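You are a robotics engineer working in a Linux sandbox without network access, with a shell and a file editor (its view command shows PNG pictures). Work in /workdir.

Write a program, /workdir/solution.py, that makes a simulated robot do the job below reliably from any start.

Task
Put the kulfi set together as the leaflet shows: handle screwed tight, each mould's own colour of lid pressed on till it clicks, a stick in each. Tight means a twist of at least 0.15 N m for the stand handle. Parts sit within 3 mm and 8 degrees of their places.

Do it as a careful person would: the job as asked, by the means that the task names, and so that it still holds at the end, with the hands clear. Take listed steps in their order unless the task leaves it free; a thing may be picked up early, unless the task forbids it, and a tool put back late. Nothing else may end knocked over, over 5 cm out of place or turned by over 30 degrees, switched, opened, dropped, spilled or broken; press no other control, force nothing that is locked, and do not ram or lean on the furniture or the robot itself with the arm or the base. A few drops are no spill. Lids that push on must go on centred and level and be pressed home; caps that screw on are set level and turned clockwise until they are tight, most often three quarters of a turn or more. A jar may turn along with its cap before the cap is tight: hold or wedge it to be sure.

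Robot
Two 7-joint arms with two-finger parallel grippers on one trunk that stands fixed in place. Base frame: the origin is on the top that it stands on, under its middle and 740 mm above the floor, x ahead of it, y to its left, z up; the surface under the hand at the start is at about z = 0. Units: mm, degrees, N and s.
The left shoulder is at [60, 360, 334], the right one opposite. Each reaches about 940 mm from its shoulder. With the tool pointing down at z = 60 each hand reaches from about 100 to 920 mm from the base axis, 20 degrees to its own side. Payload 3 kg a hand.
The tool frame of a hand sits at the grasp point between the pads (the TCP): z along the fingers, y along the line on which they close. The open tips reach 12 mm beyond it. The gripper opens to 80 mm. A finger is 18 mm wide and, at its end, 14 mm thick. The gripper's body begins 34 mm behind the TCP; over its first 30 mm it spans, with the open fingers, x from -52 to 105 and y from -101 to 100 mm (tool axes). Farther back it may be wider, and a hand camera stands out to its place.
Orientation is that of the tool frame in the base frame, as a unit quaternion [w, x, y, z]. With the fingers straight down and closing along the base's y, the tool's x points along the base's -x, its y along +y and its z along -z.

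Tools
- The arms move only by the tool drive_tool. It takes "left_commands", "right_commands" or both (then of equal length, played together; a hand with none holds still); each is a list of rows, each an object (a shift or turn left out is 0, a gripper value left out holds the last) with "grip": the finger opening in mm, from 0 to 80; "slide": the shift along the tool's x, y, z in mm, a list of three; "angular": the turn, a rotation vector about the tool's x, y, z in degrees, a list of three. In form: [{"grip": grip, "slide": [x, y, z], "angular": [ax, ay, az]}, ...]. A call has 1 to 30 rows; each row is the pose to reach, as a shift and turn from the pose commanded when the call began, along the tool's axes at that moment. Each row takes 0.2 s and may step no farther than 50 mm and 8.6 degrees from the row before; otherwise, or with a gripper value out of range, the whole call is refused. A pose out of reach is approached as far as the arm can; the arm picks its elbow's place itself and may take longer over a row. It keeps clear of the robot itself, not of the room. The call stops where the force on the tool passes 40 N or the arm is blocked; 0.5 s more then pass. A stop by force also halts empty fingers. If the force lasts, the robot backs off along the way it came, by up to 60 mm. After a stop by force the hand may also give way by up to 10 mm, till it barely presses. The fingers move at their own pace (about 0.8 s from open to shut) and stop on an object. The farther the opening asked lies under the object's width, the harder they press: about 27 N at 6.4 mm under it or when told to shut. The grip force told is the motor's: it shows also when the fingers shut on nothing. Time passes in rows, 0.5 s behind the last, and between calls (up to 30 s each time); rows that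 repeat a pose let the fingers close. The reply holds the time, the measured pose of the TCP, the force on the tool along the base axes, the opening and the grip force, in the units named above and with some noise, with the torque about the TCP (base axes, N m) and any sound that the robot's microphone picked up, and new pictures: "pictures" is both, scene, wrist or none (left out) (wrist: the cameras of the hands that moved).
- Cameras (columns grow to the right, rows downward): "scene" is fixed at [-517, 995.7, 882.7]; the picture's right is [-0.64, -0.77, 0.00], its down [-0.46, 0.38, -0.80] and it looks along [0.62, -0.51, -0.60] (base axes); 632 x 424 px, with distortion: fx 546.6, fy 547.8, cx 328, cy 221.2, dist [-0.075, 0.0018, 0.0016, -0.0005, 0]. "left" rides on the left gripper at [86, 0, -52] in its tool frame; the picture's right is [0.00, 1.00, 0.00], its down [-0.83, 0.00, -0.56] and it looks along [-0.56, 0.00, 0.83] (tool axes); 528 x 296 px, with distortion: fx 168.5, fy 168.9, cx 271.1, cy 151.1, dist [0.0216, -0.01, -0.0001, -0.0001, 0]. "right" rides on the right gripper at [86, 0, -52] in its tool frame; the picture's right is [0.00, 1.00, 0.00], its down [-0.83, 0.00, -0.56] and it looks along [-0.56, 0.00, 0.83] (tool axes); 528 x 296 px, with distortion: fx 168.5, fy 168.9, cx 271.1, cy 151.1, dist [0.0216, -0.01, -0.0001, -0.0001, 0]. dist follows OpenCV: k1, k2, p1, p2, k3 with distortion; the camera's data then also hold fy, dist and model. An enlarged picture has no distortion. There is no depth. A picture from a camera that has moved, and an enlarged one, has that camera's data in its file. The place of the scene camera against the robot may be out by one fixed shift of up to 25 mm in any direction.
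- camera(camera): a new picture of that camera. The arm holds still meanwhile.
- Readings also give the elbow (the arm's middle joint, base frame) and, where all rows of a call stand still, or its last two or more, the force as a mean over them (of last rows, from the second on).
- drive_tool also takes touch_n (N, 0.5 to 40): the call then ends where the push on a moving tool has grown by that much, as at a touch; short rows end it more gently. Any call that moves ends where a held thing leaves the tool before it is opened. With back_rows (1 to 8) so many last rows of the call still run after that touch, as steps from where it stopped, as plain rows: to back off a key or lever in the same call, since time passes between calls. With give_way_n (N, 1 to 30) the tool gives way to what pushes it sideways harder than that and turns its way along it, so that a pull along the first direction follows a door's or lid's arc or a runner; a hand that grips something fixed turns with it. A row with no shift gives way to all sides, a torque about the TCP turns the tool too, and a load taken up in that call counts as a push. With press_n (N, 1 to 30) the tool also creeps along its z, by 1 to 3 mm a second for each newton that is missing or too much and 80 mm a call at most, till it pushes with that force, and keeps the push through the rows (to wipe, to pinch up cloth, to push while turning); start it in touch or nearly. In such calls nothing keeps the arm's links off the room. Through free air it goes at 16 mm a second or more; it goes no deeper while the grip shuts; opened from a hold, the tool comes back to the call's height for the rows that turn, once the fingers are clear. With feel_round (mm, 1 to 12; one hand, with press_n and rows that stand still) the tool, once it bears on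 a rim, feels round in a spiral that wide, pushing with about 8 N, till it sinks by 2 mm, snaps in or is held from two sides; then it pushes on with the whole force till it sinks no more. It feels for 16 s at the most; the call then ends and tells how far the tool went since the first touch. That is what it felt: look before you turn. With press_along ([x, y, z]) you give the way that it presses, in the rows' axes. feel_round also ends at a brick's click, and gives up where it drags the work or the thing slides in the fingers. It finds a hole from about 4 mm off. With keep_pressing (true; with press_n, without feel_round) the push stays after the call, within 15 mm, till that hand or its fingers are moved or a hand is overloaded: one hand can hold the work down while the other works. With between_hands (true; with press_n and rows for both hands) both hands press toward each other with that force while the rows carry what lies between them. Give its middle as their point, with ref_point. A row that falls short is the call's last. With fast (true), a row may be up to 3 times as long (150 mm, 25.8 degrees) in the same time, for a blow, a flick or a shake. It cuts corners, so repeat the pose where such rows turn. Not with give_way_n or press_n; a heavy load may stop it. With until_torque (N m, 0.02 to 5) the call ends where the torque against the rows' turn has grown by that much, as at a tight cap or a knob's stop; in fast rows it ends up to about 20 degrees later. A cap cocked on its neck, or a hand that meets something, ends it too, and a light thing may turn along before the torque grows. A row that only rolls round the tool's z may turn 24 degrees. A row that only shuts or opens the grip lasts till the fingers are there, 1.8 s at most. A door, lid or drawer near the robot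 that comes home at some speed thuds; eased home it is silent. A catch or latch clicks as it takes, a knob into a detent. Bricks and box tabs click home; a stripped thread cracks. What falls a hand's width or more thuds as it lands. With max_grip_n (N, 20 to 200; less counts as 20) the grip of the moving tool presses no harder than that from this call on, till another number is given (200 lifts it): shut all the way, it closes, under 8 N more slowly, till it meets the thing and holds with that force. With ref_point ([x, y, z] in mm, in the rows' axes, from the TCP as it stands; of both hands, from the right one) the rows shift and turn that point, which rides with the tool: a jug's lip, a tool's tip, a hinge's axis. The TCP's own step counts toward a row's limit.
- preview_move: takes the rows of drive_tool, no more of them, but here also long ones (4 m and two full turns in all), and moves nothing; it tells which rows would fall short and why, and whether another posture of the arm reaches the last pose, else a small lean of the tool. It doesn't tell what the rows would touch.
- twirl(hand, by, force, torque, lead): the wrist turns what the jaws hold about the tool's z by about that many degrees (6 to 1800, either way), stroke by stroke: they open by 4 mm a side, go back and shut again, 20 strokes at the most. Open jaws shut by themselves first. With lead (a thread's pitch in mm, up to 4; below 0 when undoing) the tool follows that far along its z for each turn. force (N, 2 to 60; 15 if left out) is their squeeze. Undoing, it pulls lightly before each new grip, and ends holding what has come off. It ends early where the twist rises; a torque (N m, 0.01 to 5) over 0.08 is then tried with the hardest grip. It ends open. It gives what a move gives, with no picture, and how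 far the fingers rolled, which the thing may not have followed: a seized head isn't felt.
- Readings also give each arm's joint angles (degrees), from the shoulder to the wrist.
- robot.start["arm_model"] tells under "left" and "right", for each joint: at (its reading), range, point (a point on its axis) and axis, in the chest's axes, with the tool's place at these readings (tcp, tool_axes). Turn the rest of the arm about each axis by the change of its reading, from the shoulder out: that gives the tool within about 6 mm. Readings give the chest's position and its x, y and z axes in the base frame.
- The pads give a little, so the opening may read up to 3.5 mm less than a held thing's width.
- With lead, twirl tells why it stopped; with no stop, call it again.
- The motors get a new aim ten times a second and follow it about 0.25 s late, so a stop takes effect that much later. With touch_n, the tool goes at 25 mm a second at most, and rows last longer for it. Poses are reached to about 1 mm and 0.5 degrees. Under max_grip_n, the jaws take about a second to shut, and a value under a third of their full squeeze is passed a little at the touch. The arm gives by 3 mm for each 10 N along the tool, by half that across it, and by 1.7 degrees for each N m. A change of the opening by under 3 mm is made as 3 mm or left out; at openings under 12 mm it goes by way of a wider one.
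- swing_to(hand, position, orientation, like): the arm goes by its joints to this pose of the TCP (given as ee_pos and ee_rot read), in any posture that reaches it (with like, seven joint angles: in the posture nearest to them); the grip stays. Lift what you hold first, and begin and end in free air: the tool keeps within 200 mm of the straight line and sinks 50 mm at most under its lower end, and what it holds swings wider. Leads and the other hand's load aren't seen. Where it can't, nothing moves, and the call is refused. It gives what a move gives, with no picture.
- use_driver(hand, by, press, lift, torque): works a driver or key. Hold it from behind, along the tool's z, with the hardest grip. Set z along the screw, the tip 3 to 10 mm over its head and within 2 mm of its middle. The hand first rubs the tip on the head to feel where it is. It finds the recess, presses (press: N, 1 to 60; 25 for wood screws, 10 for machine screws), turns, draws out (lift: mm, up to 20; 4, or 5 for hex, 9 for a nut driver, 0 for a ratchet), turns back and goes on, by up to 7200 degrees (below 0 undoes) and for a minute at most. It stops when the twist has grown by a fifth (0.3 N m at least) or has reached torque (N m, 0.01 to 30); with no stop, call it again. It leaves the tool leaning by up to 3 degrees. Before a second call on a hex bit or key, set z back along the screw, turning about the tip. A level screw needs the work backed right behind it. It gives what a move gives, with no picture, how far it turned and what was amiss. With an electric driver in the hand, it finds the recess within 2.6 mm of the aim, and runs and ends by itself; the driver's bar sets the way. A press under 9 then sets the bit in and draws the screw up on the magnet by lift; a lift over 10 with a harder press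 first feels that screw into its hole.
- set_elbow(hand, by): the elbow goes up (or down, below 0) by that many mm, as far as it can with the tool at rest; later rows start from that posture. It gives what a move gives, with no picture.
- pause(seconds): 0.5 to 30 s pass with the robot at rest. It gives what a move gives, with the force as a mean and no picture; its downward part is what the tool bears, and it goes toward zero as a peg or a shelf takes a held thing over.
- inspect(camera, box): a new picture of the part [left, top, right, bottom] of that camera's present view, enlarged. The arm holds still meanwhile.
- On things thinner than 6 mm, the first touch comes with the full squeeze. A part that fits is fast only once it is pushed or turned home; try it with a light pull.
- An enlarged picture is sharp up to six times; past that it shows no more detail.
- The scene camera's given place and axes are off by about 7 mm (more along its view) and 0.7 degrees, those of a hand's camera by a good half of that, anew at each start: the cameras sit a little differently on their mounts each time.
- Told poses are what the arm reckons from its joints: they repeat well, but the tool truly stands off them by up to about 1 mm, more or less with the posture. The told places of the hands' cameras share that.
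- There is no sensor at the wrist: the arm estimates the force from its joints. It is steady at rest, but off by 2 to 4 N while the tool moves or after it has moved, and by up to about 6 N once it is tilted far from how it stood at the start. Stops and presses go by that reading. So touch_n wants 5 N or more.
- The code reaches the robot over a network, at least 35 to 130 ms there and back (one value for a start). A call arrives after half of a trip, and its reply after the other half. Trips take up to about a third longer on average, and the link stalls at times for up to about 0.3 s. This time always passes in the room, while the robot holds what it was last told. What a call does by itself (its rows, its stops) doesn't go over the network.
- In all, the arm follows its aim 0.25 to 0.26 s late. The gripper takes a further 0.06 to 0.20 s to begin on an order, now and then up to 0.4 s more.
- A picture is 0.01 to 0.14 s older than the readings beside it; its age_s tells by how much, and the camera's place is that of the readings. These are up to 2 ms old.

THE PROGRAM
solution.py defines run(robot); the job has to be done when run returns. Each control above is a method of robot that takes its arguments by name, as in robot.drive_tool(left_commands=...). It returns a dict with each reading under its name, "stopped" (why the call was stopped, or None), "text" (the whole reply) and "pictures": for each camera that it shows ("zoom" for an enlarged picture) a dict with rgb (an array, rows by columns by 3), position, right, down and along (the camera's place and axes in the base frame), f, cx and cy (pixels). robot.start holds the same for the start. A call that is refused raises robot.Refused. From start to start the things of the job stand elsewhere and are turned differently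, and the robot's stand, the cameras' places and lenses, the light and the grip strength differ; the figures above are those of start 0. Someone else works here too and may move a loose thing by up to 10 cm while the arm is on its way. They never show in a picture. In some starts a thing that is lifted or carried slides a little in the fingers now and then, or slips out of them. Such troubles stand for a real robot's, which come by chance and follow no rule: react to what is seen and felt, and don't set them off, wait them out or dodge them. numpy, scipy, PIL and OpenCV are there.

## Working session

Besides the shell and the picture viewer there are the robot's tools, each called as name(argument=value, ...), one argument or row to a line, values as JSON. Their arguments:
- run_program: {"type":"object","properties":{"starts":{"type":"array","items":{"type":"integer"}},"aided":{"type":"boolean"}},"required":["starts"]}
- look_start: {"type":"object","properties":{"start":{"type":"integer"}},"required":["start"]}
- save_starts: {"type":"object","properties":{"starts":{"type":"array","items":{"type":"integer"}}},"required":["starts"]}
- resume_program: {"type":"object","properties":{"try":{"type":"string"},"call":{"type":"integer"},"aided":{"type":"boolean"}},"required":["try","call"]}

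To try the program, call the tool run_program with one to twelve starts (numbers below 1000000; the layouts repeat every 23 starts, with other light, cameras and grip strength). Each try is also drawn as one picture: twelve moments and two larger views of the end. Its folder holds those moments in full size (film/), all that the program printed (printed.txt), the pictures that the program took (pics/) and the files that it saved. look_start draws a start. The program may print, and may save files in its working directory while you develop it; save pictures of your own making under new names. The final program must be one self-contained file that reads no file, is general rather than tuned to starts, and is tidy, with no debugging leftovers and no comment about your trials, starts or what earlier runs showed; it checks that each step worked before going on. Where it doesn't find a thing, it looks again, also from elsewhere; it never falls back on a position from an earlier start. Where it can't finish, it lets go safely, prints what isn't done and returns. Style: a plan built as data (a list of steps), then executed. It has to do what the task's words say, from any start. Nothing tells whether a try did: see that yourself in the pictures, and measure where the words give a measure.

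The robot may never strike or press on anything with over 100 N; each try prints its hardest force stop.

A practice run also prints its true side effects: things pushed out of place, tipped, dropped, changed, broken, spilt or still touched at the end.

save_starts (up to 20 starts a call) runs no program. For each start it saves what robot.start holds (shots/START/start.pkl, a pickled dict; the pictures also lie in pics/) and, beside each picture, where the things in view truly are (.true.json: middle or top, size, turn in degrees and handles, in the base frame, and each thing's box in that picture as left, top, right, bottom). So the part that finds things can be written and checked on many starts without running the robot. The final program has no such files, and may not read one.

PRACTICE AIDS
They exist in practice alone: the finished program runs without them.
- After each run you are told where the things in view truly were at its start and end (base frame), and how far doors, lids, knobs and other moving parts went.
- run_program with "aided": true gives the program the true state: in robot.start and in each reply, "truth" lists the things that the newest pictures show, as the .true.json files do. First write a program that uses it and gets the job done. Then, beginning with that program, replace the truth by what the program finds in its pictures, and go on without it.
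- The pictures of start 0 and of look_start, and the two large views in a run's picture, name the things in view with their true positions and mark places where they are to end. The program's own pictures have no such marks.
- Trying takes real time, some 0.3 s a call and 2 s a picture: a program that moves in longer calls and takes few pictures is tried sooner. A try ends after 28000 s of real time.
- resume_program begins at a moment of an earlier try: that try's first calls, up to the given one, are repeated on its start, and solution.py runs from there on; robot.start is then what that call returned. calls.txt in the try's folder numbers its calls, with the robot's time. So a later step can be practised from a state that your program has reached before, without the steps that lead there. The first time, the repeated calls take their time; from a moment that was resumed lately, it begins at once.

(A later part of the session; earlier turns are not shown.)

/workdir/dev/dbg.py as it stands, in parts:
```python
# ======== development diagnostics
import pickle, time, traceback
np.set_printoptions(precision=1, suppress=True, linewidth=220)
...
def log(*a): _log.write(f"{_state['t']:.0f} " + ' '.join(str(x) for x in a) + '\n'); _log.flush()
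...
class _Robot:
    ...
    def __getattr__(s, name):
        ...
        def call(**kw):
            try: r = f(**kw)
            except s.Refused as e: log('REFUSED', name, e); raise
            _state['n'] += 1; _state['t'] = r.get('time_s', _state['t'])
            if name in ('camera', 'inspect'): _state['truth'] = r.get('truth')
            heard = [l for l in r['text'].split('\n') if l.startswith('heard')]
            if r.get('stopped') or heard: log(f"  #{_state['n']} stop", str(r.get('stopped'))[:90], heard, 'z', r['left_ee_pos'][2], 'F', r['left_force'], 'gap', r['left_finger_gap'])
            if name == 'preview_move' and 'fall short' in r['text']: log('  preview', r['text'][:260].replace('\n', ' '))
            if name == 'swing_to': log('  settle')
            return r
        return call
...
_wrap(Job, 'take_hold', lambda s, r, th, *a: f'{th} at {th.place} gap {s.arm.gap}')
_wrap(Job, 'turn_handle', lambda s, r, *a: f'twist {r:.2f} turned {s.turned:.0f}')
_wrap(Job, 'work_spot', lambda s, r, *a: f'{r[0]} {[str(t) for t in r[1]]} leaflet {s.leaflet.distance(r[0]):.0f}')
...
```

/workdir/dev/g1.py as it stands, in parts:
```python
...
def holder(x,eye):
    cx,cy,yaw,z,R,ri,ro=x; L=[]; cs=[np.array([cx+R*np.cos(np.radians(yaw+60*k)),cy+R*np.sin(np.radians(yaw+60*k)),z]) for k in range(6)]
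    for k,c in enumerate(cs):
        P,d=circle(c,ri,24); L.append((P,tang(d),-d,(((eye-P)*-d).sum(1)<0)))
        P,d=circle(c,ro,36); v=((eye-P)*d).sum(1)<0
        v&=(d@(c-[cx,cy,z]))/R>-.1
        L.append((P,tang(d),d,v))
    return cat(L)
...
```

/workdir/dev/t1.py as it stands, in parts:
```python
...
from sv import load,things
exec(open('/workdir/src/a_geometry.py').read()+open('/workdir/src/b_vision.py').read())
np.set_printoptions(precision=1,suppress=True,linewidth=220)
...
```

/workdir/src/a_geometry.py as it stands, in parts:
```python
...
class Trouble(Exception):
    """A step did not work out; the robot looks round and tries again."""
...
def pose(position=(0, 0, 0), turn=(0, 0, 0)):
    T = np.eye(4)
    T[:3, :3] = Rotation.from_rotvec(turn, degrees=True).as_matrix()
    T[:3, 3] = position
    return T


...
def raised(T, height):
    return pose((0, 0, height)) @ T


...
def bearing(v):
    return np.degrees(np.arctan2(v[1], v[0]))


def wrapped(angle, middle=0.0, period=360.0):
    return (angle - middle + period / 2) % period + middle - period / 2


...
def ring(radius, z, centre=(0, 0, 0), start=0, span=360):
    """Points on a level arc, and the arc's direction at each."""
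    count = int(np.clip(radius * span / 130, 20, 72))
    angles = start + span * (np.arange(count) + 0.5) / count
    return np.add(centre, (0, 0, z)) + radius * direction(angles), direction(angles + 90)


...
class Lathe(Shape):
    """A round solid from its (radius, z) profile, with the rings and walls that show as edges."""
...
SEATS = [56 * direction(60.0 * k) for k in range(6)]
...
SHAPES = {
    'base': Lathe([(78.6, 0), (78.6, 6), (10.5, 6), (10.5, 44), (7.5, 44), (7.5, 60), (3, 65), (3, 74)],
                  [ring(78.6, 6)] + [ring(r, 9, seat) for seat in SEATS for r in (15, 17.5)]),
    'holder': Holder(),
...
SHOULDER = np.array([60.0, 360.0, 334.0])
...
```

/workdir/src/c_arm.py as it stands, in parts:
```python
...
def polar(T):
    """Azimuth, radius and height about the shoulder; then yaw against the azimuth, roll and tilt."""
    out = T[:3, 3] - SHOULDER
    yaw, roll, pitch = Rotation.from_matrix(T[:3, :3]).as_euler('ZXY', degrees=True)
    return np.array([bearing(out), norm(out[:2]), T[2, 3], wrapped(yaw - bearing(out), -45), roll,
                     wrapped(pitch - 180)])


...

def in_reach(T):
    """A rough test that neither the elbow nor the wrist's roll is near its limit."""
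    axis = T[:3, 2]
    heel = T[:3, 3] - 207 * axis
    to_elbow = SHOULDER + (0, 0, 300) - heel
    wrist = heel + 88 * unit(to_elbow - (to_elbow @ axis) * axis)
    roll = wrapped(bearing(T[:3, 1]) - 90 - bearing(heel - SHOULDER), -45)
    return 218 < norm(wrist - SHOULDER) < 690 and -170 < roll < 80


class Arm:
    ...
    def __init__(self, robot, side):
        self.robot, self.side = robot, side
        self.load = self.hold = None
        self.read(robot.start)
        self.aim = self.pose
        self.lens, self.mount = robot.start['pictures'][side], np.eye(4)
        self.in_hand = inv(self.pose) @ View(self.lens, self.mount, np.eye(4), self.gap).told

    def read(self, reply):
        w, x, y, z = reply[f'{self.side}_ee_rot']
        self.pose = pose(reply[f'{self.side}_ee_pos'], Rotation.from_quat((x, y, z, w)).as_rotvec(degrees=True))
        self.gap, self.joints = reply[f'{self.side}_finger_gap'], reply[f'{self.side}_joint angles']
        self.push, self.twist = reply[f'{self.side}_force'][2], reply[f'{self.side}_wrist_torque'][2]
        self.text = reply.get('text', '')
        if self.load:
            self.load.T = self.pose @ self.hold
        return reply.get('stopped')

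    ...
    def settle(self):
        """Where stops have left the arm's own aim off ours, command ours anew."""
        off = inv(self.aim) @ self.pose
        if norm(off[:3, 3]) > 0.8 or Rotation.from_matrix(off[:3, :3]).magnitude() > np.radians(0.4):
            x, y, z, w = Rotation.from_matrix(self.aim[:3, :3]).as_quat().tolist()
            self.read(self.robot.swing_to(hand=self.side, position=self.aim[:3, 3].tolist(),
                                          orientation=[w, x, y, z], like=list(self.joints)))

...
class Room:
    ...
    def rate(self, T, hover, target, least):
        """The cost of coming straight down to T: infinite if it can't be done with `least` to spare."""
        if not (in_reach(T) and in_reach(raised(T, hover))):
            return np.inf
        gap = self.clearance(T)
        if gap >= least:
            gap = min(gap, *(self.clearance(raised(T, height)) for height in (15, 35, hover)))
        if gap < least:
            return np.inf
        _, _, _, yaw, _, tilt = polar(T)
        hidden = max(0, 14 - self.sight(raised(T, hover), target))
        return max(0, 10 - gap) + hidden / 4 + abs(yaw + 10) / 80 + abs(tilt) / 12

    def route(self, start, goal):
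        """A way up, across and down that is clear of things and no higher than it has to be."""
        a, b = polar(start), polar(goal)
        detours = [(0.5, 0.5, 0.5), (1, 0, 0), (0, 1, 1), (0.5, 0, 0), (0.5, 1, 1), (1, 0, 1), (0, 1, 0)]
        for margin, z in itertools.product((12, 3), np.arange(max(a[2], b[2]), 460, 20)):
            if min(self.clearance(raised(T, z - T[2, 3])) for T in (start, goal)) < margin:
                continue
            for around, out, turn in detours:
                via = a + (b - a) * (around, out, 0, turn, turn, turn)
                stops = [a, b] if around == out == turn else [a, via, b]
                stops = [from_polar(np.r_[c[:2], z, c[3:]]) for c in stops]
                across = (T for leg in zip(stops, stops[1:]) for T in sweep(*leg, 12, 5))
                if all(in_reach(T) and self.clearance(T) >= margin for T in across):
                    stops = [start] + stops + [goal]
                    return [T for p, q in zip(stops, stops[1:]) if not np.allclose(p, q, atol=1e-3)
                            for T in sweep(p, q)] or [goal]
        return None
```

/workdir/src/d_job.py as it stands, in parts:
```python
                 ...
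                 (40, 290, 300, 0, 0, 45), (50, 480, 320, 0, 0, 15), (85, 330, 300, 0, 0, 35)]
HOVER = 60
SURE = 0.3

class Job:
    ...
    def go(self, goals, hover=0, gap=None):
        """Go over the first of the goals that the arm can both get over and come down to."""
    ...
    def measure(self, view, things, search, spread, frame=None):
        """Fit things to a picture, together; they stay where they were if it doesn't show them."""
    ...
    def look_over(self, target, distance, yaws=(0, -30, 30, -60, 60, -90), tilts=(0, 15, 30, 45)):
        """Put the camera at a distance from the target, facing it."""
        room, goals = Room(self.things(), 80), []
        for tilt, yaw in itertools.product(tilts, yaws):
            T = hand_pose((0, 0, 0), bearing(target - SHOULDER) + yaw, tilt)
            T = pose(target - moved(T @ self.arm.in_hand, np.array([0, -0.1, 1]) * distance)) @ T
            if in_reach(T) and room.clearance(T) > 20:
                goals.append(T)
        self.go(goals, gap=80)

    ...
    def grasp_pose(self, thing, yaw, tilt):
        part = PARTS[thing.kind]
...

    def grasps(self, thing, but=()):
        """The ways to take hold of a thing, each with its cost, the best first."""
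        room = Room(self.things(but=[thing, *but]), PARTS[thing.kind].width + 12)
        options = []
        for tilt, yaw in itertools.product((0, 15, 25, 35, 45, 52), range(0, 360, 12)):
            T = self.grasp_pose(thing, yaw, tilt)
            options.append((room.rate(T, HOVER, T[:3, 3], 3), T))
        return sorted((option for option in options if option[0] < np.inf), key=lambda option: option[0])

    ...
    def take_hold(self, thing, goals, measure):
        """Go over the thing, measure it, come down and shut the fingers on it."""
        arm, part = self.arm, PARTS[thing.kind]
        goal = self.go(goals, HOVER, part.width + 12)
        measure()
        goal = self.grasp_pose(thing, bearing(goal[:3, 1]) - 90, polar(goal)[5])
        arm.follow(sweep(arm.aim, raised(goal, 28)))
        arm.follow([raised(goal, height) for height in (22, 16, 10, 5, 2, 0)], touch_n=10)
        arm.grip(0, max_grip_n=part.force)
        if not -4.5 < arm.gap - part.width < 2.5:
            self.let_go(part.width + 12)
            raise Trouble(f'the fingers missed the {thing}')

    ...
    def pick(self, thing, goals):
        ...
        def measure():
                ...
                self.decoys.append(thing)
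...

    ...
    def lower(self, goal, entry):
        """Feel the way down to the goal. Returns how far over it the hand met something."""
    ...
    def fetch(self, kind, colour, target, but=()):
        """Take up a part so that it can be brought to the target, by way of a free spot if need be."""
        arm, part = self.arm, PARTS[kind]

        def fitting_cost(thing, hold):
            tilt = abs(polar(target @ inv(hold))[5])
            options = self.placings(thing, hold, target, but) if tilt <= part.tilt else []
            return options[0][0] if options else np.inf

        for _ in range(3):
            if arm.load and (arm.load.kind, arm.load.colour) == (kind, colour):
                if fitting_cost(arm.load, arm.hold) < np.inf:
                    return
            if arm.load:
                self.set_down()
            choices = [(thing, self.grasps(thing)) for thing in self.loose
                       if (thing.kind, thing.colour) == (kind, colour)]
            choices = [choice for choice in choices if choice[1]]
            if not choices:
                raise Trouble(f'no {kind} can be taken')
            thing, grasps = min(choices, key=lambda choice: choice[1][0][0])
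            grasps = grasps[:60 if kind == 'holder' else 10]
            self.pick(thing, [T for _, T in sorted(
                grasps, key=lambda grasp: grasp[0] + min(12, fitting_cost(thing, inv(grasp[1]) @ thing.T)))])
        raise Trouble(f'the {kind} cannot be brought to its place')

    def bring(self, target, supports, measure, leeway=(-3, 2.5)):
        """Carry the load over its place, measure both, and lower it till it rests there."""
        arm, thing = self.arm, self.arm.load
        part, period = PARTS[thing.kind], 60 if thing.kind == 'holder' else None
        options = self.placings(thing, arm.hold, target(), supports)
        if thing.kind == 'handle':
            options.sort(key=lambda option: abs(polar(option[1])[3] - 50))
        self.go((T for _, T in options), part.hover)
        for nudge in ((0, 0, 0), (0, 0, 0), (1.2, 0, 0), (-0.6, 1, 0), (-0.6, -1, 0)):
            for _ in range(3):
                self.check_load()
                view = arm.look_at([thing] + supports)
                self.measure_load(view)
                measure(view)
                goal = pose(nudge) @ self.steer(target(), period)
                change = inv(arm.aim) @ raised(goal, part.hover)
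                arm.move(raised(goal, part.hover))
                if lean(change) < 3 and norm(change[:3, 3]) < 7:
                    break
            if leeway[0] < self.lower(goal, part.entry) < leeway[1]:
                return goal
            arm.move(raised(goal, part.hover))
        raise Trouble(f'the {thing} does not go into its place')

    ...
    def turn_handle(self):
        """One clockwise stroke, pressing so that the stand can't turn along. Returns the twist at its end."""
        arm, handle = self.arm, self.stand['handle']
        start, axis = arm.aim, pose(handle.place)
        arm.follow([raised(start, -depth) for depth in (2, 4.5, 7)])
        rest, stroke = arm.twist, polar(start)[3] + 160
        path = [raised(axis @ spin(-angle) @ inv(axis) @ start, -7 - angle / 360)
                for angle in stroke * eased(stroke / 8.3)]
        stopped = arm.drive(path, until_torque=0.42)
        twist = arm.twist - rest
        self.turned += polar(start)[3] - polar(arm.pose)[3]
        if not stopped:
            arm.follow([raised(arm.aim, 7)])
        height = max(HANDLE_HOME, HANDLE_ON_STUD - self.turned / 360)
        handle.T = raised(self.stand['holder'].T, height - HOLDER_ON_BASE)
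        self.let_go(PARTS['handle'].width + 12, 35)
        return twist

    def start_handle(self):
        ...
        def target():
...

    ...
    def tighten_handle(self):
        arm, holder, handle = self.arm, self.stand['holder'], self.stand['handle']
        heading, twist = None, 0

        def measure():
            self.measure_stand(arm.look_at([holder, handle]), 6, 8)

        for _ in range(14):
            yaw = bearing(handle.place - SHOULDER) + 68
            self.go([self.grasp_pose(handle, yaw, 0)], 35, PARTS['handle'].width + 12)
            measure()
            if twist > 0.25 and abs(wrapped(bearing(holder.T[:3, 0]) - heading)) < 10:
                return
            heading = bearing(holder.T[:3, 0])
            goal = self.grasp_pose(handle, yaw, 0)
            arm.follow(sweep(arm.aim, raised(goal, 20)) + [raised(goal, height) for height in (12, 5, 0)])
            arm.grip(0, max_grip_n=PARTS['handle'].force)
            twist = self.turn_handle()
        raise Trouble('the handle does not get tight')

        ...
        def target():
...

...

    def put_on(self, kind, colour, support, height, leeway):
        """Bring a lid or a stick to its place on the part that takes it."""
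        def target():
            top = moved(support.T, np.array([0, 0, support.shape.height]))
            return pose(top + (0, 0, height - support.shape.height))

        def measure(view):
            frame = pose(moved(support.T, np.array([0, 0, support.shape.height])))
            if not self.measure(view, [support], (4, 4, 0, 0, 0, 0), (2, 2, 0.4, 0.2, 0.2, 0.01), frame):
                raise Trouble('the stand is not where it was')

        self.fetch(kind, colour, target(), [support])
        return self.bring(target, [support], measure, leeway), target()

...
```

```bash
cd /workdir && python3 - <<'EOF'
import re
def sub(path, a, b, n=1):
    s=open(path).read(); assert s.count(a)>=1, (path,a); open(path,'w').write(s.replace(a,b) if n==0 else s.replace(a,b,n))
A,B,C,D=['/workdir/src/'+f for f in('a_geometry.py','b_vision.py','c_arm.py','d_job.py')]
sub(A,"""Lathe([(78.6, 0), (78.6, 6), (10.5, 6), (10.5, 44), (7.5, 44), (7.5, 60), (3, 65), (3, 74)],
                  [ring(78.6, 6)] + [ring(r, 9, seat) for seat in SEATS for r in (15, 17.5)]),""",
"""Lathe([(77.8, 0), (77.8, 4.7), (10.5, 4.7), (10.5, 44), (7.5, 44), (7.5, 60), (3, 65), (3, 74)],
                  [ring(77.8, 4.7, start=a, span=120) for a in (0, 120, 240)]
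                  + [ring(15, 10.5, seat) for seat in SEATS]),""")
sub(C,'''def in_reach(T):
    """A rough test that neither the elbow nor the wrist's roll is near its limit."""
''','''def leeway(T):
    """Roughly how far the elbow and the wrist's roll are from their limits; below zero if past them."""
''')
sub(C,"""    return 218 < norm(wrist - SHOULDER) < 690 and -170 < roll < 80
""","""    span = norm(wrist - SHOULDER)
    return min(span - 218, 690 - span, 3 * (roll + 170), 3 * (80 - roll))
""")
sub(C,"""        if not (in_reach(T) and in_reach(raised(T, hover))):
            return np.inf
""","""        reach = min(leeway(T), leeway(raised(T, hover)))
        if reach < 0:
            return np.inf
""")
sub(C,"return max(0, 10 - gap) + hidden / 4 +","return max(0, 10 - gap) + max(0, 25 - reach) / 6 + hidden / 4 +")
sub(C,"if all(in_reach(T) and","if all(leeway(T) >= 0 and")
sub(D,"if in_reach(T) and room","if leeway(T) >= 0 and room")
sub(C,'''        off = inv(self.aim) @ self.pose
        if norm(off[:3, 3]) > 0.8 or Rotation.from_matrix(off[:3, :3]).magnitude() > np.radians(0.4):
''','''        if self.adrift or norm(self.aim[:3, 3] - self.pose[:3, 3]) > 1.5:
            self.adrift = False
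''')
sub(C,"""                self.aim = self.pose
                return""","""                self.aim, self.adrift = self.pose, True
                return""")
sub(C,"""        self.aim = self.pose
        self.lens""","""        self.aim, self.adrift = self.pose, True
        self.lens""")
sub(D,"""        for tilt, yaw in itertools.product((0, 15, 25, 35, 45, 52), range(0, 360, 12)):
""","""        yaws = bearing(thing.T[:3, 0]) + np.arange(30, 360, 60) if thing.kind == 'holder' else range(0, 360, 12)
        for tilt, yaw in itertools.product(TILTS, yaws):
""")
sub(D,"HOVER = 60\n","TILTS = (0, 15, 25, 35, 45, 52)\nHOVER = 60\n")
sub(D,"""        goal = self.go(goals, HOVER, part.width + 12)
        measure()
        goal = self.grasp_pose(thing, bearing(goal[:3, 1]) - 90, polar(goal)[5])
""","""        goal = self.go(goals, HOVER, part.width + 12)
        heading = bearing(thing.T[:3, 0])
        measure()
        turn = wrapped(bearing(thing.T[:3, 0]) - heading)
        goal = self.grasp_pose(thing, bearing(goal[:3, 1]) - 90 + turn, polar(goal)[5])
""")
sub(D,"""            choices = [(thing, self.grasps(thing)) for thing in self.loose
                       if (thing.kind, thing.colour) == (kind, colour)]
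            choices = [choice for choice in choices if choice[1]]
            if not choices:
                raise Trouble(f'no {kind} can be taken')
            thing, grasps = min(choices, key=lambda choice: choice[1][0][0])
            grasps = grasps[:60 if kind == 'holder' else 10]
            self.pick(thing, [T for _, T in sorted(
                grasps, key=lambda grasp: grasp[0] + min(12, fitting_cost(thing, inv(grasp[1]) @ thing.T)))])
""","""            options, fitting = [], {}
            for thing in [thing for thing in self.loose if (thing.kind, thing.colour) == (kind, colour)]:
                for cost, T in self.grasps(thing):
                    tilt = round(polar(T)[5])
                    if tilt not in fitting:
                        fitting[tilt] = min(15, fitting_cost(thing, inv(T) @ thing.T))
                    options.append((cost + fitting[tilt], thing, T))
            if not options:
                raise Trouble(f'no {kind} can be taken')
            options.sort(key=lambda option: option[0])
            self.pick(options[0][1], [T for _, thing, T in options if thing is options[0][1]])
""")
sub(D,'''Returns the twist at its end."""''','''Returns whether it met its stop."""''')
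sub(D,"rest, stroke = arm.twist, polar(start)[3] + 160","stroke = polar(start)[3] + 160")
sub(D,"        twist = arm.twist - rest\n","")
sub(D,"        return twist\n","        return 'torque' in (stopped or '')\n")
sub(D,"heading, twist = None, 0","stops = 0")
sub(D,"""            if twist > 0.25 and abs(wrapped(bearing(holder.T[:3, 0]) - heading)) < 10:
                return
            heading = bearing(holder.T[:3, 0])
""","""            if stops == 2:
                return
""")
sub(D,"            twist = self.turn_handle()\n","            stops = stops + 1 if self.turn_handle() else 0\n")
sub(C,"""        self.push, self.twist = reply[f'{self.side}_force'][2], reply[f'{self.side}_wrist_torque'][2]
""","")
sub('/workdir/dev/dbg.py',"f'twist {r:.2f} turned","f'stop {r} turned")
sub('/workdir/dev/dbg.py',"            if name == 'swing_to': log('  settle')\n","")
sub('/workdir/dev/dbg.py',"str(r.get('stopped'))[:90]","re.sub(r'stopped in | .left hand.|the force on the tool changed by as much as was asked.*', '', str(r.get('stopped')))[:120]")
sub('/workdir/dev/dbg.py',"import pickle,","import re, pickle,")
sub(D,"def bring(self, target, supports, measure, leeway=(-3, 2.5)):","def bring(self, target, supports, measure, rests=(-3, 2.5)):")
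sub(D,"if leeway[0] < self.lower(goal, part.entry) < leeway[1]:","if rests[0] < self.lower(goal, part.entry) < rests[1]:")
sub(D,"def put_on(self, kind, colour, support, height, leeway):","def put_on(self, kind, colour, support, height, rests):")
sub(D,"[support], measure, leeway), target()","[support], measure, rests), target()")
EOF
cat > dev/ed.py <<'EOF'
A,B,C,D=['/workdir/src/'+f for f in('a_geometry.py','b_vision.py','c_arm.py','d_job.py')]
G='/workdir/dev/dbg.py'
def sub(path, a, b, n=1):
    s=open(path).read(); assert s.count(a)>=1, (path,a)
    assert n==0 or s.count(a)==n, (s.count(a),a)
    open(path,'w').write(s.replace(a,b))
EOF
dev/build
```

```text
1259 src/all.py
```

run_program(
  starts=[19,1,3,5],
  aided=true,
)

```text
start 19: the program ran to its end; ended at 550 s after 330 calls; force stops 0; side effects: none; picture: runs/018_start19/film.png
truly, at the start (base frame, mm): kulfi stand base middle [229.0, 209.0, 37.0], turned -78.0 degrees; mould holder middle [456.0, 126.0, 11.0], turned -69.0 degrees; kulfi mould middle [275.0, 355.0, 43.0], turned -89.0 degrees; bamboo stick middle [110.0, -31.0, 67.0], turned -69.0 degrees; kulfi mould middle [385.0, 394.0, 43.0], turned -83.0 degrees; bamboo stick middle [123.0, -63.0, 67.0], turned -69.0 degrees; kulfi mould middle [156.0, 515.0, 43.0], turned -114.0 degrees; bamboo stick middle [135.0, -94.0, 67.0], turned -69.0 degrees; kulfi mould middle [429.0, 522.0, 43.0], turned -64.0 degrees; bamboo stick middle [148.0, -126.0, 67.0], turned -69.0 degrees; kulfi mould middle [292.0, 518.0, 43.0], turned -64.0 degrees; bamboo stick middle [160.0, -158.0, 67.0], turned -69.0 degrees; kulfi mould middle [308.0, 603.0, 43.0], turned -97.0 degrees; bamboo stick middle [172.0, -189.0,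 67.0], turned -69.0 degrees; stand handle middle [201.0, 410.0, 44.0], turned -118.0 degrees; mould lid middle [194.0, 41.0, 10.0], turned -90.0 degrees
truly, at the end (base frame, mm): kulfi stand base middle [358.0, 119.0, 37.0], turned -80.0 degrees; mould holder middle [358.0, 119.0, 55.0], turned -80.0 degrees; kulfi mould middle [347.0, 174.0, 49.0], turned -55.0 degrees; bamboo stick middle [110.0, -31.0, 67.0], turned -69.0 degrees; kulfi mould middle [434.0, 423.0, 16.0], turned -47.0 degrees; bamboo stick middle [123.0, -63.0, 67.0], turned -69.0 degrees; kulfi mould middle [156.0, 515.0, 43.0], turned -114.0 degrees; bamboo stick middle [135.0, -94.0, 67.0], turned -69.0 degrees; kulfi mould middle [367.0, 63.0, 49.0], turned -114.0 degrees; bamboo stick middle [148.0, -126.0, 67.0], turned -69.0 degrees; kulfi mould middle [411.0, 100.0, 49.0], turned -61.0 degrees; bamboo stick middle [160.0, -158.0, 67.0], turned -69.0 degrees; kulfi mould middle [401.0, 155.0, 49.0], turned 129.0 degrees; bamboo stick middle [172.0, -189.0, 67.0], turned -69.0 degrees; stand handle middle [358.0, 119.0, 110.0], turned -159.0 degrees; mould lid middle [194.0, 41.0, 10.0], turned -90.0 degrees
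stand a green mould in seat 5: the arm stopped: stopped in row 10 (left hand): the held thing left the tool; the commanded pose is now the measured one
the green mould is not in the fingers
stand a green mould in seat 5: the green mould is not where it was
stand a green mould in seat 5: the green mould is not where it was
stand a green mould in seat 5: the green mould is not where it was
Not done: stand a green mould in seat 5; stand a yellow mould in seat 6; press a pink lid on mould 1; press a green lid on mould 2; press a yellow lid on mould

start 1: the program ran to its end; ended at 358 s after 253 calls; force stops 0; side effects: none; picture: runs/018_start1/film.png
truly, at the start (base frame, mm): kulfi stand base middle [237.0, 322.0, 37.0], turned -124.0 degrees; mould holder middle [455.0, 429.0, 11.0], turned -89.0 degrees; kulfi mould middle [319.0, 512.0, 43.0], turned -126.0 degrees; bamboo stick middle [155.0, 135.0, 67.0], turned -100.0 degrees; kulfi mould middle [250.0, 499.0, 43.0], turned -89.0 degrees; bamboo stick middle [149.0, 102.0, 67.0], turned -100.0 degrees; bamboo stick middle [143.0, 68.0, 67.0], turned -100.0 degrees; kulfi mould middle [275.0, 587.0, 43.0], turned -71.0 degrees; bamboo stick middle [137.0, 35.0, 67.0], turned -100.0 degrees; kulfi mould middle [383.0, 685.0, 43.0], turned -99.0 degrees; bamboo stick middle [131.0, 1.0, 67.0], turned -100.0 degrees; bamboo stick middle [126.0, -32.0, 67.0], turned -100.0 degrees; mould lid middle [272.0, 109.0, 10.0], turned -55.0 degrees; mould lid middle [360.0, 162.0, 10.0], turned -57.0 degrees; mould lid middle [258.0, 30.0, 10.0], turned -99.0 degrees; mould lid middle [245.0, -70.0, 10.0], turned -60.0 degrees
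truly, at the end (base frame, mm): kulfi stand base middle [237.0, 326.0, 37.0], turned -124.0 degrees; mould holder middle [69.0, 755.0, 11.0], turned -60.0 degrees; kulfi mould middle [319.0, 512.0, 43.0], turned -126.0 degrees; bamboo stick middle [155.0, 135.0, 67.0], turned -100.0 degrees; kulfi mould middle [250.0, 499.0, 43.0], turned -89.0 degrees; bamboo stick middle [149.0, 102.0, 67.0], turned -100.0 degrees; kulfi mould middle [174.0, 628.0, 43.0], turned -72.0 degrees; bamboo stick middle [143.0, 68.0, 67.0], turned -100.0 degrees; kulfi mould middle [275.0, 587.0, 43.0], turned -71.0 degrees; bamboo stick middle [137.0, 35.0, 67.0], turned -100.0 degrees; kulfi mould middle [383.0, 685.0, 43.0], turned -99.0 degrees; bamboo stick middle [131.0, 1.0, 67.0], turned -100.0 degrees; kulfi mould middle [266.0, 785.0, 43.0], turned -64.0 degrees; bamboo stick middle [126.0, -32.0, 67.0], turned -100.0 degrees; mould lid middle [272.0, 109.0, 10.0], turned -55.0 degrees; mould lid middle [360.0, 162.0, 10.0], turned -57.0 degrees
seat the holder on the base: the arm stopped: stopped in row 6 (left hand): the held thing left the tool; the commanded pose is now the measured one
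the holder is not in the fingers
seat the holder on the base: the holder does not go into its place
seat the holder on the base: the holder does not go into its place
seat the holder on the base: the holder does not go into its place
Not done: seat the holder on the base; slide the stand into easy reach; start the handle on its stud; screw the handle tight; stand a pink mould in seat 1; stan

start 3: the program ran to its end; ended at 409 s after 289 calls; force stops 0; side effects: none; picture: runs/018_start3/film.png
truly, at the start (base frame, mm): kulfi stand base middle [224.0, 332.0, 37.0], turned -98.0 degrees; mould holder middle [432.0, 311.0, 11.0], turned -78.0 degrees; kulfi mould middle [182.0, 476.0, 43.0], turned -62.0 degrees; bamboo stick middle [187.0, 133.0, 67.0], turned -96.0 degrees; kulfi mould middle [395.0, 600.0, 43.0], turned -128.0 degrees; bamboo stick middle [183.0, 99.0, 67.0], turned -96.0 degrees; kulfi mould middle [188.0, 647.0, 43.0], turned -105.0 degrees; bamboo stick middle [180.0, 65.0, 67.0], turned -96.0 degrees; kulfi mould middle [436.0, 679.0, 43.0], turned -57.0 degrees; bamboo stick middle [176.0, 31.0, 67.0], turned -96.0 degrees; kulfi mould middle [199.0, 735.0, 43.0], turned -74.0 degrees; bamboo stick middle [173.0, -3.0, 67.0], turned -96.0 degrees; kulfi mould middle [307.0, 643.0, 43.0], turned -58.0 degrees; bamboo stick middle [169.0, -37.0, 67.0], turned -96.0 degrees; stand handle middle [112.0, 646.0, 44.0], turned -57.0 degrees; mould lid middle [283.0, 199.0, 10.0], turned -96.0 degrees
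truly, at the end (base frame, mm): kulfi stand base middle [221.0, 332.0, 37.0], turned -98.0 degrees; mould holder middle [369.0, 505.0, 11.0], turned 0.0 degrees; kulfi mould middle [182.0, 476.0, 43.0], turned -62.0 degrees; bamboo stick middle [187.0, 133.0, 67.0], turned -96.0 degrees; kulfi mould middle [436.0, 616.0, 16.0], turned -75.0 degrees; bamboo stick middle [183.0, 99.0, 67.0], turned -96.0 degrees; kulfi mould middle [188.0, 647.0, 43.0], turned -105.0 degrees; bamboo stick middle [180.0, 65.0, 67.0], turned -96.0 degrees; kulfi mould middle [436.0, 679.0, 43.0], turned -57.0 degrees; bamboo stick middle [176.0, 31.0, 67.0], turned -96.0 degrees; kulfi mould middle [199.0, 735.0, 43.0], turned -74.0 degrees; bamboo stick middle [173.0, -3.0, 67.0], turned -96.0 degrees; kulfi mould middle [307.0, 643.0, 43.0], turned -58.0 degrees; bamboo stick middle [169.0, -37.0, 67.0], turned -96.0 degrees; stand handle middle [112.0, 646.0, 44.0], turned -57.0 degrees; mould lid middle [283.0, 199.0, 10.0], turned -96.0 degrees
seat the holder on the base: the holder does not go into its place
seat the holder on the base: the holder does not go into its place
seat the holder on the base: the holder does not go into its place
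seat the holder on the base: the holder does not go into its place
Not done: seat the holder on the base; slide the stand into easy reach; start the handle on its stud; screw the handle tight; stand a pink mould in seat 1; stan

start 5: the program ran to its end; ended at 408 s after 291 calls; force stops 0; side effects: none; picture: runs/018_start5/film.png
truly, at the start (base frame, mm): kulfi stand base middle [237.0, 359.0, 37.0], turned -72.0 degrees; mould holder middle [443.0, 253.0, 11.0], turned -87.0 degrees; kulfi mould middle [313.0, 525.0, 43.0], turned -119.0 degrees; bamboo stick middle [165.0, 138.0, 67.0], turned -81.0 degrees; kulfi mould middle [435.0, 536.0, 43.0], turned -78.0 degrees; bamboo stick middle [170.0, 104.0, 67.0], turned -81.0 degrees; kulfi mould middle [264.0, 638.0, 43.0], turned -71.0 degrees; bamboo stick middle [176.0, 71.0, 67.0], turned -81.0 degrees; kulfi mould middle [390.0, 669.0, 43.0], turned -89.0 degrees; bamboo stick middle [181.0, 37.0, 67.0], turned -81.0 degrees; kulfi mould middle [222.0, 774.0, 43.0], turned -119.0 degrees; bamboo stick middle [187.0, 4.0, 67.0], turned -81.0 degrees; kulfi mould middle [378.0, 744.0, 43.0], turned -51.0 degrees; bamboo stick middle [192.0, -30.0, 67.0], turned -81.0 degrees; mould lid middle [275.0, 134.0, 10.0], turned -71.0 degrees; mould lid middle [392.0, 107.0, 10.0], turned -84.0 degrees
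truly, at the end (base frame, mm): kulfi stand base middle [231.0, 352.0, 37.0], turned -72.0 degrees; mould holder middle [61.0, 759.0, 11.0], turned 63.0 degrees; kulfi mould middle [323.0, 567.0, 16.0], turned 178.0 degrees; bamboo stick middle [165.0, 138.0, 67.0], turned -81.0 degrees; kulfi mould middle [435.0, 536.0, 43.0], turned -78.0 degrees; bamboo stick middle [170.0, 104.0, 67.0], turned -81.0 degrees; kulfi mould middle [258.0, 677.0, 16.0], turned -15.0 degrees; bamboo stick middle [176.0, 71.0, 67.0], turned -81.0 degrees; kulfi mould middle [390.0, 669.0, 43.0], turned -89.0 degrees; bamboo stick middle [181.0, 37.0, 67.0], turned -81.0 degrees; kulfi mould middle [221.0, 774.0, 43.0], turned -125.0 degrees; bamboo stick middle [187.0, 4.0, 67.0], turned -81.0 degrees; kulfi mould middle [378.0, 744.0, 43.0], turned -51.0 degrees; bamboo stick middle [192.0, -30.0, 67.0], turned -81.0 degrees; stand handle middle [101.0, 554.0, 44.0], turned -122.0 degrees; mould lid middle [275.0, 134.0, 10.0], turned -71.0 degrees
seat the holder on the base: the holder does not go into its place
seat the holder on the base: the holder does not go into its place
seat the holder on the base: the holder does not go into its place
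seat the holder on the base: the holder does not go into its place
Not done: seat the holder on the base; slide the stand into easy reach; start the handle on its stud; screw the handle tight; stand a pink mould in seat 1; stan
```

```bash
cd /workdir; for s in 1 3 5; do echo == $s; sed -n '/STEP.*seat the/,$p' runs/018_start$s/log.txt | grep -v 'go .* 320 \|take_stock' | cut -c1-170 | head -$((s==1?34:16)); done; echo; sed -n '/STEP.*seat 1/,$p' runs/018_start19/log.txt | grep -v 'go .* 320 ' | cut -c1-170 | head -60
```

```text
== 1
47 STEP #36 seat the holder on the base cpu 6
55   go [-13 232 102   0   0  30] q=[-34  -9  49 166   9  51  -7] off=[-0.5 -0.3 -0.3]
55   fit5 #39 base q=0.87 d=[2.2 1.2 0.2] [-0.   0.  -4.4] | err [-0.8  0.2  0.2] tilt 0 yaw -0.4
58   go [ 10 399  20 -70   0  45] q=[-35  25  38 136 -55  70 -14] off=[-0.5 -0.4  0. ]
58   fit6 #42 holder q=0.96 d=[ 1.3 -0.3  0.4] [ 0. -0.  1.] | err [-0.7  0.4  0.4] tilt 0 yaw -0.0
63   take_hold holder at [454.3 429.4   0.4] gap 25.4
66   #48 stop row 6: the held thing left the tool; the commanded pose is now the measured one [] z 119.4 F [-2.6, -0.5, 0.3] gap 0.0
66 PRINT seat the holder on the base: the arm stopped: stopped in row 6 (left hand): the held thing left the tool; the commanded pose is now the measured one
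66 PRINT the holder is not in the fingers
87 STEP #68 seat the holder on the base cpu 9
94   go [-12 234 102   0   0  30] q=[-30  -8  45 165   8  51  -6] off=[-0.4 -0.3  0.5]
94   fit7 #71 base q=0.87 d=[0.2 0.  0.1] [-0.  0.  0.] | err [-0.7  0.1  0.3] tilt 0 yaw -0.3
98   go [ 10 393  20  50   0  45] q=[-48  24  26 133  18  63  25] off=[ 0.  -0.3  0.1]
98   fit8 #74 holder q=0.97 d=[1.4 0.2 0.3] [-0.   0.   0.2] | err [0.1 0.9 0.3] tilt 0 yaw 0.2
103   take_hold holder at [448.1 429.9   0.3] gap 25.1
110   go [-12 180  65 -22   0  45] q=[-27 -11  51 166  -2  64 -13] off=[ 3.  -0.9  0.6]
110   fit9 #82 holder q=0.91 d=[ 0.2  0.2 -0.3] [ 0.2  0.1 -0.2] | err [0.1 0.1 0.8] tilt 1 yaw -0.4
116   #85 stop row 16:  [] z 77.3 F [1.3, -0.8, -1.4] gap 25.4
116   lower 12.5
118   fit10 #87 holder q=0.23 d=[-1.4  0.   5.2] [-0.1  5.   0.5] | err [-0.5  0.4  4.2] tilt 20 yaw -1.7
125   #90 stop row 16:  [] z 77.1 F [-2.6, 0.6, 0.1] gap 25.1
125   lower 12.3
126   fit11 #92 holder q=0.21 d=[-1.4  0.   5.3] [-0.   4.9  0.4] | err [-0.7  1.3  4.4] tilt 21 yaw -1.7
133   #95 stop row 16:  [] z 76.9 F [-1.1, -0.5, -0.7] gap 25.1
133   lower 12.1
134   fit12 #97 holder q=0.17 d=[-1.7 -0.1  4.1] [-0.1  4.2  0.1] | err [-1.9  1.4  3.4] tilt 21 yaw -2.1
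140   #100 stop row 12:  [] z 81.9 F [0.8, -3.5, -1.0] gap 25.1
140   lower 17.1
142   fit13 #102 holder q=0.22 d=[-1.4  0.   5.3] [-0.1  5.   0.4] | err [-0.7  1.   4.9] tilt 21 yaw -1.7
147   #105 stop row 10:  [] z 85.6 F [0.8, 1.0, -1.2] gap 25.1
147   lower 20.8
148 PRINT seat the holder on the base: the holder does not go into its place
169 STEP #126 seat the holder on the base cpu 15
173   go [ 89 396  21   2   0  45] q=[-78  31 -11 122   6  72  -4] off=[ 0.1 -0.1 -0.6]
== 3
45 STEP #36 seat the holder on the base cpu 6
53   go [-11 219 102   0   0  30] q=[-45 -15  62 168  18  52 -13] off=[-0.3  0.1 -0.5]
53   fit5 #39 base q=0.84 d=[2.5 2.6 0.2] [ 0.   0.  21.7] | err [0.5 0.6 0.2] tilt 0 yaw -0.3
57   go [ -7 375  20 -43   0  45] q=[-34  34  51 131 -45  81   2] off=[-0.1  0.4  0.2]
57   fit6 #42 holder q=0.97 d=[ 1.1 -0.8  0.6] [ 0.  -0.   2.3] | err [1.3 1.1 0.6] tilt 0 yaw 0.3
61   take_hold holder at [433.3 312.1   0.6] gap 25.4
67   go [ -9 166  64   1   0  45] q=[-49 -16  63 166  15  67 -12] off=[6.3 0.8 1.7]
67   fit7 #50 holder q=0.90 d=[ 0.6  0.1 -0.1] [ 0.3 -0.3  0.2] | err [1.3 0.5 0.7] tilt 2 yaw 0.1
73   #53 stop row 13:  [] z 80.5 F [0.6, -0.7, 0.1] gap 25.4
73   lower 16.5
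74   fit8 #55 holder q=0.18 d=[-1.1 -0.2  5.7] [0.  2.5 0.7] | err [-0.6  0.1  5.9] tilt 27 yaw 3.7
81   #58 stop row 12:  [] z 80.8 F [-0.2, 1.3, 2.0] gap 25.4
81   lower 16.8
82   fit9 #60 holder q=0.19 d=[-1.1 -0.1  5.8] [0.1 2.3 0.6] | err [-0.9 -0.   6.6] tilt 28 yaw 3.5
88   #63 stop row 12:  [] z 80.9 F [-0.4, -0.3, 1.8] gap 25.4
88   lower 16.9
== 5
46 STEP #36 seat the holder on the base cpu 6
55   go [ -1 230 103   0   0  30] q=[-46 -10  51 166  10  51  -8] off=[ 0.  -0.1 -0.6]
55   fit5 #39 base q=0.84 d=[0.9 1.8 0.1] [ -0.    0.  -12.2] | err [ 0.9 -0.2  0.1] tilt 0 yaw -0.2
59   go [-16 399  20 -39   0  45] q=[-22  36  48 126 -43  82   2] off=[-0.2  0.7 -0.7]
59   fit6 #42 holder q=0.98 d=[0.2 0.6 0.4] [-0.   0.  -2.1] | err [ 0.9 -0.4  0.4] tilt 0 yaw -0.1
63   take_hold holder at [443.9 252.6   0.4] gap 25.3
70   go [  0 178  64  18   0  45] q=[-50 -10  46 166  15  66  -2] off=[2.7 0.6 0.1]
70   fit7 #50 holder q=0.90 d=[ 0.5  0.1 -0.9] [ 0.  -0.1 -0. ] | err [1.  0.3 0.5] tilt 1 yaw -0.4
76   #53 stop row 11:  [] z 85.6 F [5.0, -2.0, -1.8] gap 25.3
76   lower 21.1
77   fit8 #55 holder q=0.90 d=[ 1.9 -0.  -0.4] [-0.2  1.4  0.1] | err [ 0.7 -0.6  0.7] tilt 1 yaw 0.1
82   #58 stop row 11:  [] z 86.4 F [3.2, -1.7, -2.8] gap 25.3
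82   lower 21.5
84   fit9 #60 holder q=0.90 d=[ 2.   0.  -0.5] [-0.   0.5 -0.1] | err [ 0.4 -0.3  1.1] tilt 0 yaw -0.2
90   #63 stop row 15:  [] z 80.0 F [3.3, -3.0, -1.3] gap 25.3
90   lower 14.5

312 STEP #183 stand a pink mould in seat 1 cpu 18
319   go [ 23 399  85 -11   0  15] q=[-114  -32   95  144   36   56  -37] off=[-0.3 -0.3  0. ]
319   fit24 #186 pink mould q=0.75 d=[2.1 2.  0.4] [ 0. -0.  0.] | err [-0.9 -1.  -0.1] tilt 0
324   take_hold pink mould at [428.1 521.    0.4] gap 36.5
334   go [-44 427  92   6   0  15] q=[-50 -35  92 138  40  65 -24] off=[-0.2  0.3 -0.1]
334   fit25 #193 pink mould q=0.47 d=[ 0.1 -0.2  0.3] [ 0.3 -0.2  0. ] | err [-0.8 -0.2  1.1] tilt 0
334   fit26 #193 holder q=0.73 d=[ 0.1 -0.1  0.2] [0. 0. 0.] | err [-1.1 -0.9  0.6] tilt 0 yaw 0.2
343   #196 stop row 26:  [] z 91.7 F [-1.1, -0.9, 1.7] gap 36.5
343   lower 0.3
346   fit27 #199 pink mould q=0.83 d=[-0.5 -0.5  0.4] [ 0.2 -0.  -0. ] | err [-0.8 -0.3  0.5] tilt 0
346 STEP #199 stand a green mould in seat 2 cpu 24
356   go [ 34 279  85 -10   0  15] q=[-94 -40  72 165  44  58 -41] off=[-0.3 -0.2 -0.3]
356   fit28 #203 green mould q=0.72 d=[0.3 0.9 0.4] [-0. -0. -0.] | err [-0.7 -1.1 -0.1] tilt 0
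361   take_hold green mould at [291.3 516.9   0.4] gap 37.6
371   go [-37 436  91  59   0  15] q=[-59 -38  90 139  55  68  16] off=[-0.4  0.4 -0.3]
371   fit29 #211 green mould q=0.47 d=[-1.2 -0.1  2.2] [ 0.2 -0.5  0. ] | err [-1.9 -0.4  3.1] tilt 0
371   fit30 #211 holder q=0.73 d=[-0.1  0.2  0.3] [ 0.   0.  -0.1] | err [-1.  -0.8  0.9] tilt 0 yaw 0.1
380   #214 stop row 25:  [] z 91.4 F [-1.3, 0.0, 0.4] gap 37.3
380   lower 2.2
382   fit31 #217 green mould q=0.87 d=[ 0.1 -0.2  0.2] [ 0.   0.1 -0. ] | err [-1.3 -1.   0.7] tilt 0
382 STEP #217 stand a yellow mould in seat 3 cpu 29
390   go [ 44 344  85  -8   0   0] q=[-104  -27   70  163   47   36  -41] off=[-0.3  0.   0. ]
390   fit32 #221 yellow mould q=0.77 d=[1.5 2.3 0.4] [ 0. -0.  0.] | err [-0.5 -0.7 -0.1] tilt 0
395   take_hold yellow mould at [307.5 602.3   0.4] gap 36.5
403   go [-31 397  92 -67   0   0] q=[-38 -28  74 154  41  43 -96] off=[-0.  -0.5  0.3]
403   fit33 #228 yellow mould q=0.64 d=[ 0.3 -0.2 -0.3] [-0.2 -0.4 -0. ] | err [-1.6 -1.4 -0.6] tilt 0
403   fit34 #228 holder q=0.84 d=[-0.4 -0.1 -0.1] [-0. -0.  0.] | err [-1.2 -0.3  0.8] tilt 0 yaw 0.2
412   #231 stop row 26:  [] z 91.5 F [-1.4, 0.0, 1.5] gap 36.5
412   lower -0.6
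415   fit35 #234 yellow mould q=0.92 d=[ 0.   0.2 -0.2] [ 0.1 -0.1 -0. ] | err [-0.3  0.1  0.2] tilt 0
415 STEP #234 stand a pink mould in seat 4 cpu 32
421   go [ -2 216  85   2   0  25] q=[-54 -45  69 169  42  70 -32] off=[-0.3 -0.1  0.1]
421   fit36 #238 pink mould q=0.78 d=[-1.3  0.8  0.4] [ 0. -0.  0.] | err [-0.3 -0.2 -0.1] tilt 0
426   take_hold pink mould at [274.7 354.8   0.4] gap 37.6
431   go [-33 342  91  67   0  25] q=[-52 -46  77 152  62  82  12] off=[ 0.1 -0.8  0.1]
431   fit37 #245 pink mould q=0.67 d=[-0.4 -0.5  0.5] [ 0.2 -0.2 -0. ] | err [-0.5 -1.   0.7] tilt 0
431   fit38 #245 holder q=0.76 d=[ 0.5  0.1 -0.1] [0.  0.  0.1] | err [-1.1 -0.8  0.7] tilt 0 yaw 0.2
440   #248 stop row 26:  [] z 91.0 F [-1.3, -0.5, 1.4] gap 37.6
440   lower 0.1
443   fit39 #251 pink mould q=0.84 d=[-0.6 -0.1  0.5] [-0.1  0.1 -0. ] | err [-0.7 -0.9  0.7] tilt 0
443 STEP #251 stand a green mould in seat 5 cpu 34
450   go [  6 326  85  -6   0  15] q=[-76 -31  77 157  37  54 -33] off=[0.1 0.3 0.3]
450   fit40 #255 green mould q=0.72 d=[0.1 0.4 0.3] [-0. -0. -0.] | err [-0.9 -0.6 -0.2] tilt 0
455   take_hold green mould at [384.1 393.4   0.3] gap 37.3
460   #261 stop row 10: the held thing left the tool; the commanded pose is now the measured one ['heard: thud'] z 197.0 F [-0.8, -0.5, -0.4] gap 25.6
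460 PRINT stand a green mould in seat 5: the arm stopped: stopped in row 10 (left hand): the held thing left the tool; the commanded pose is now the measured one
460 PRINT the green mould is not in the fingers
481   take_stock missing [] l-(588,261) bw(141,-108) bw(357,118) hw(357,118) hb(357,118) mp(366,63) mg(410,99) my(400,155) mp(346,173) ly(357,-126) lp(192,39) ly(261,-114
481 STEP #281 stand a green mould in seat 5 cpu 38
488   go [  7 356  85  -7   0  15] q=[-87 -37  86 151  42  58 -38] off=[-0.7 -0.5  0.5]
488   fit41 #284 green mould q=0.12 d=[-8.6  3.9 -0. ] [ 0. -0.  0.] 
488 PRINT stand a green mould in seat 5: the green mould is not where it was
507   take_stock missing [] l-(588,261) bw(141,-108) bw(357,118) hw(357,118) hb(357,118) mp(366,63) mg(410,99) my(400,155) mp(346,173) ly(357,-126) lp(192,39) ly(261,-114
507 STEP #303 stand a green mould in seat 5 cpu 42
517   go [  9 374  85  -9   0  15] q=[-87 -10  80 150  11  47 -17] off=[0.4 0.1 0.3]
517   fit42 #306 green mould q=0.10 d=[-3.8  8.1 -0. ] [ 0.  0. -0.] 
517 PRINT stand a green mould in seat 5: the green mould is not where it was
536   take_stock missing [] l-(588,261) bw(141,-108) bw(357,118) hw(357,118) hb(357,118) mp(366,63) mg(410,99) my(400,155) mp(346,173) ly(357,-126) lp(192,39) lp(261,-180
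536 STEP #325 stand a green mould in seat 5 cpu 46
546   go [ 12 399  85 -12   0  15] q=[-59   2  47 146  -6  47  -6] off=[-0.5 -0.2  0. ]
```

```bash
cd /workdir && ls runs/018_start3/pics | head -30 | tr '\n' ' '; ls runs/018_start3/film; python3 dev/sf.py v/a.png 2 760 018_start3:7n,8n 018_start5:7n 018_start1:9n
```

```text
000_left.json 000_left.png 000_right.json 000_right.png 000_scene.json 000_scene.png 007_left.json 007_left.png 010_left.json 010_left.png 014_left.json 014_left.png 017_left.json 017_left.png 020_left.json 020_left.png 024_left.json 024_left.png 028_zoom.json 028_zoom.png 031_zoom.json 031_zoom.png 035_zoom.json 035_zoom.png 038_zoom.json 038_zoom.png 042_zoom.json 042_zoom.png 046_zoom.json 046_zoom.png 00_0s.png
01_22s.png
02_53s.png
03_73s.png
04_102s.png
05_123s.png
06_164s.png
07_193s.png
08_238s.png
09_280s.png
10_357s.png
11_409s.png
```

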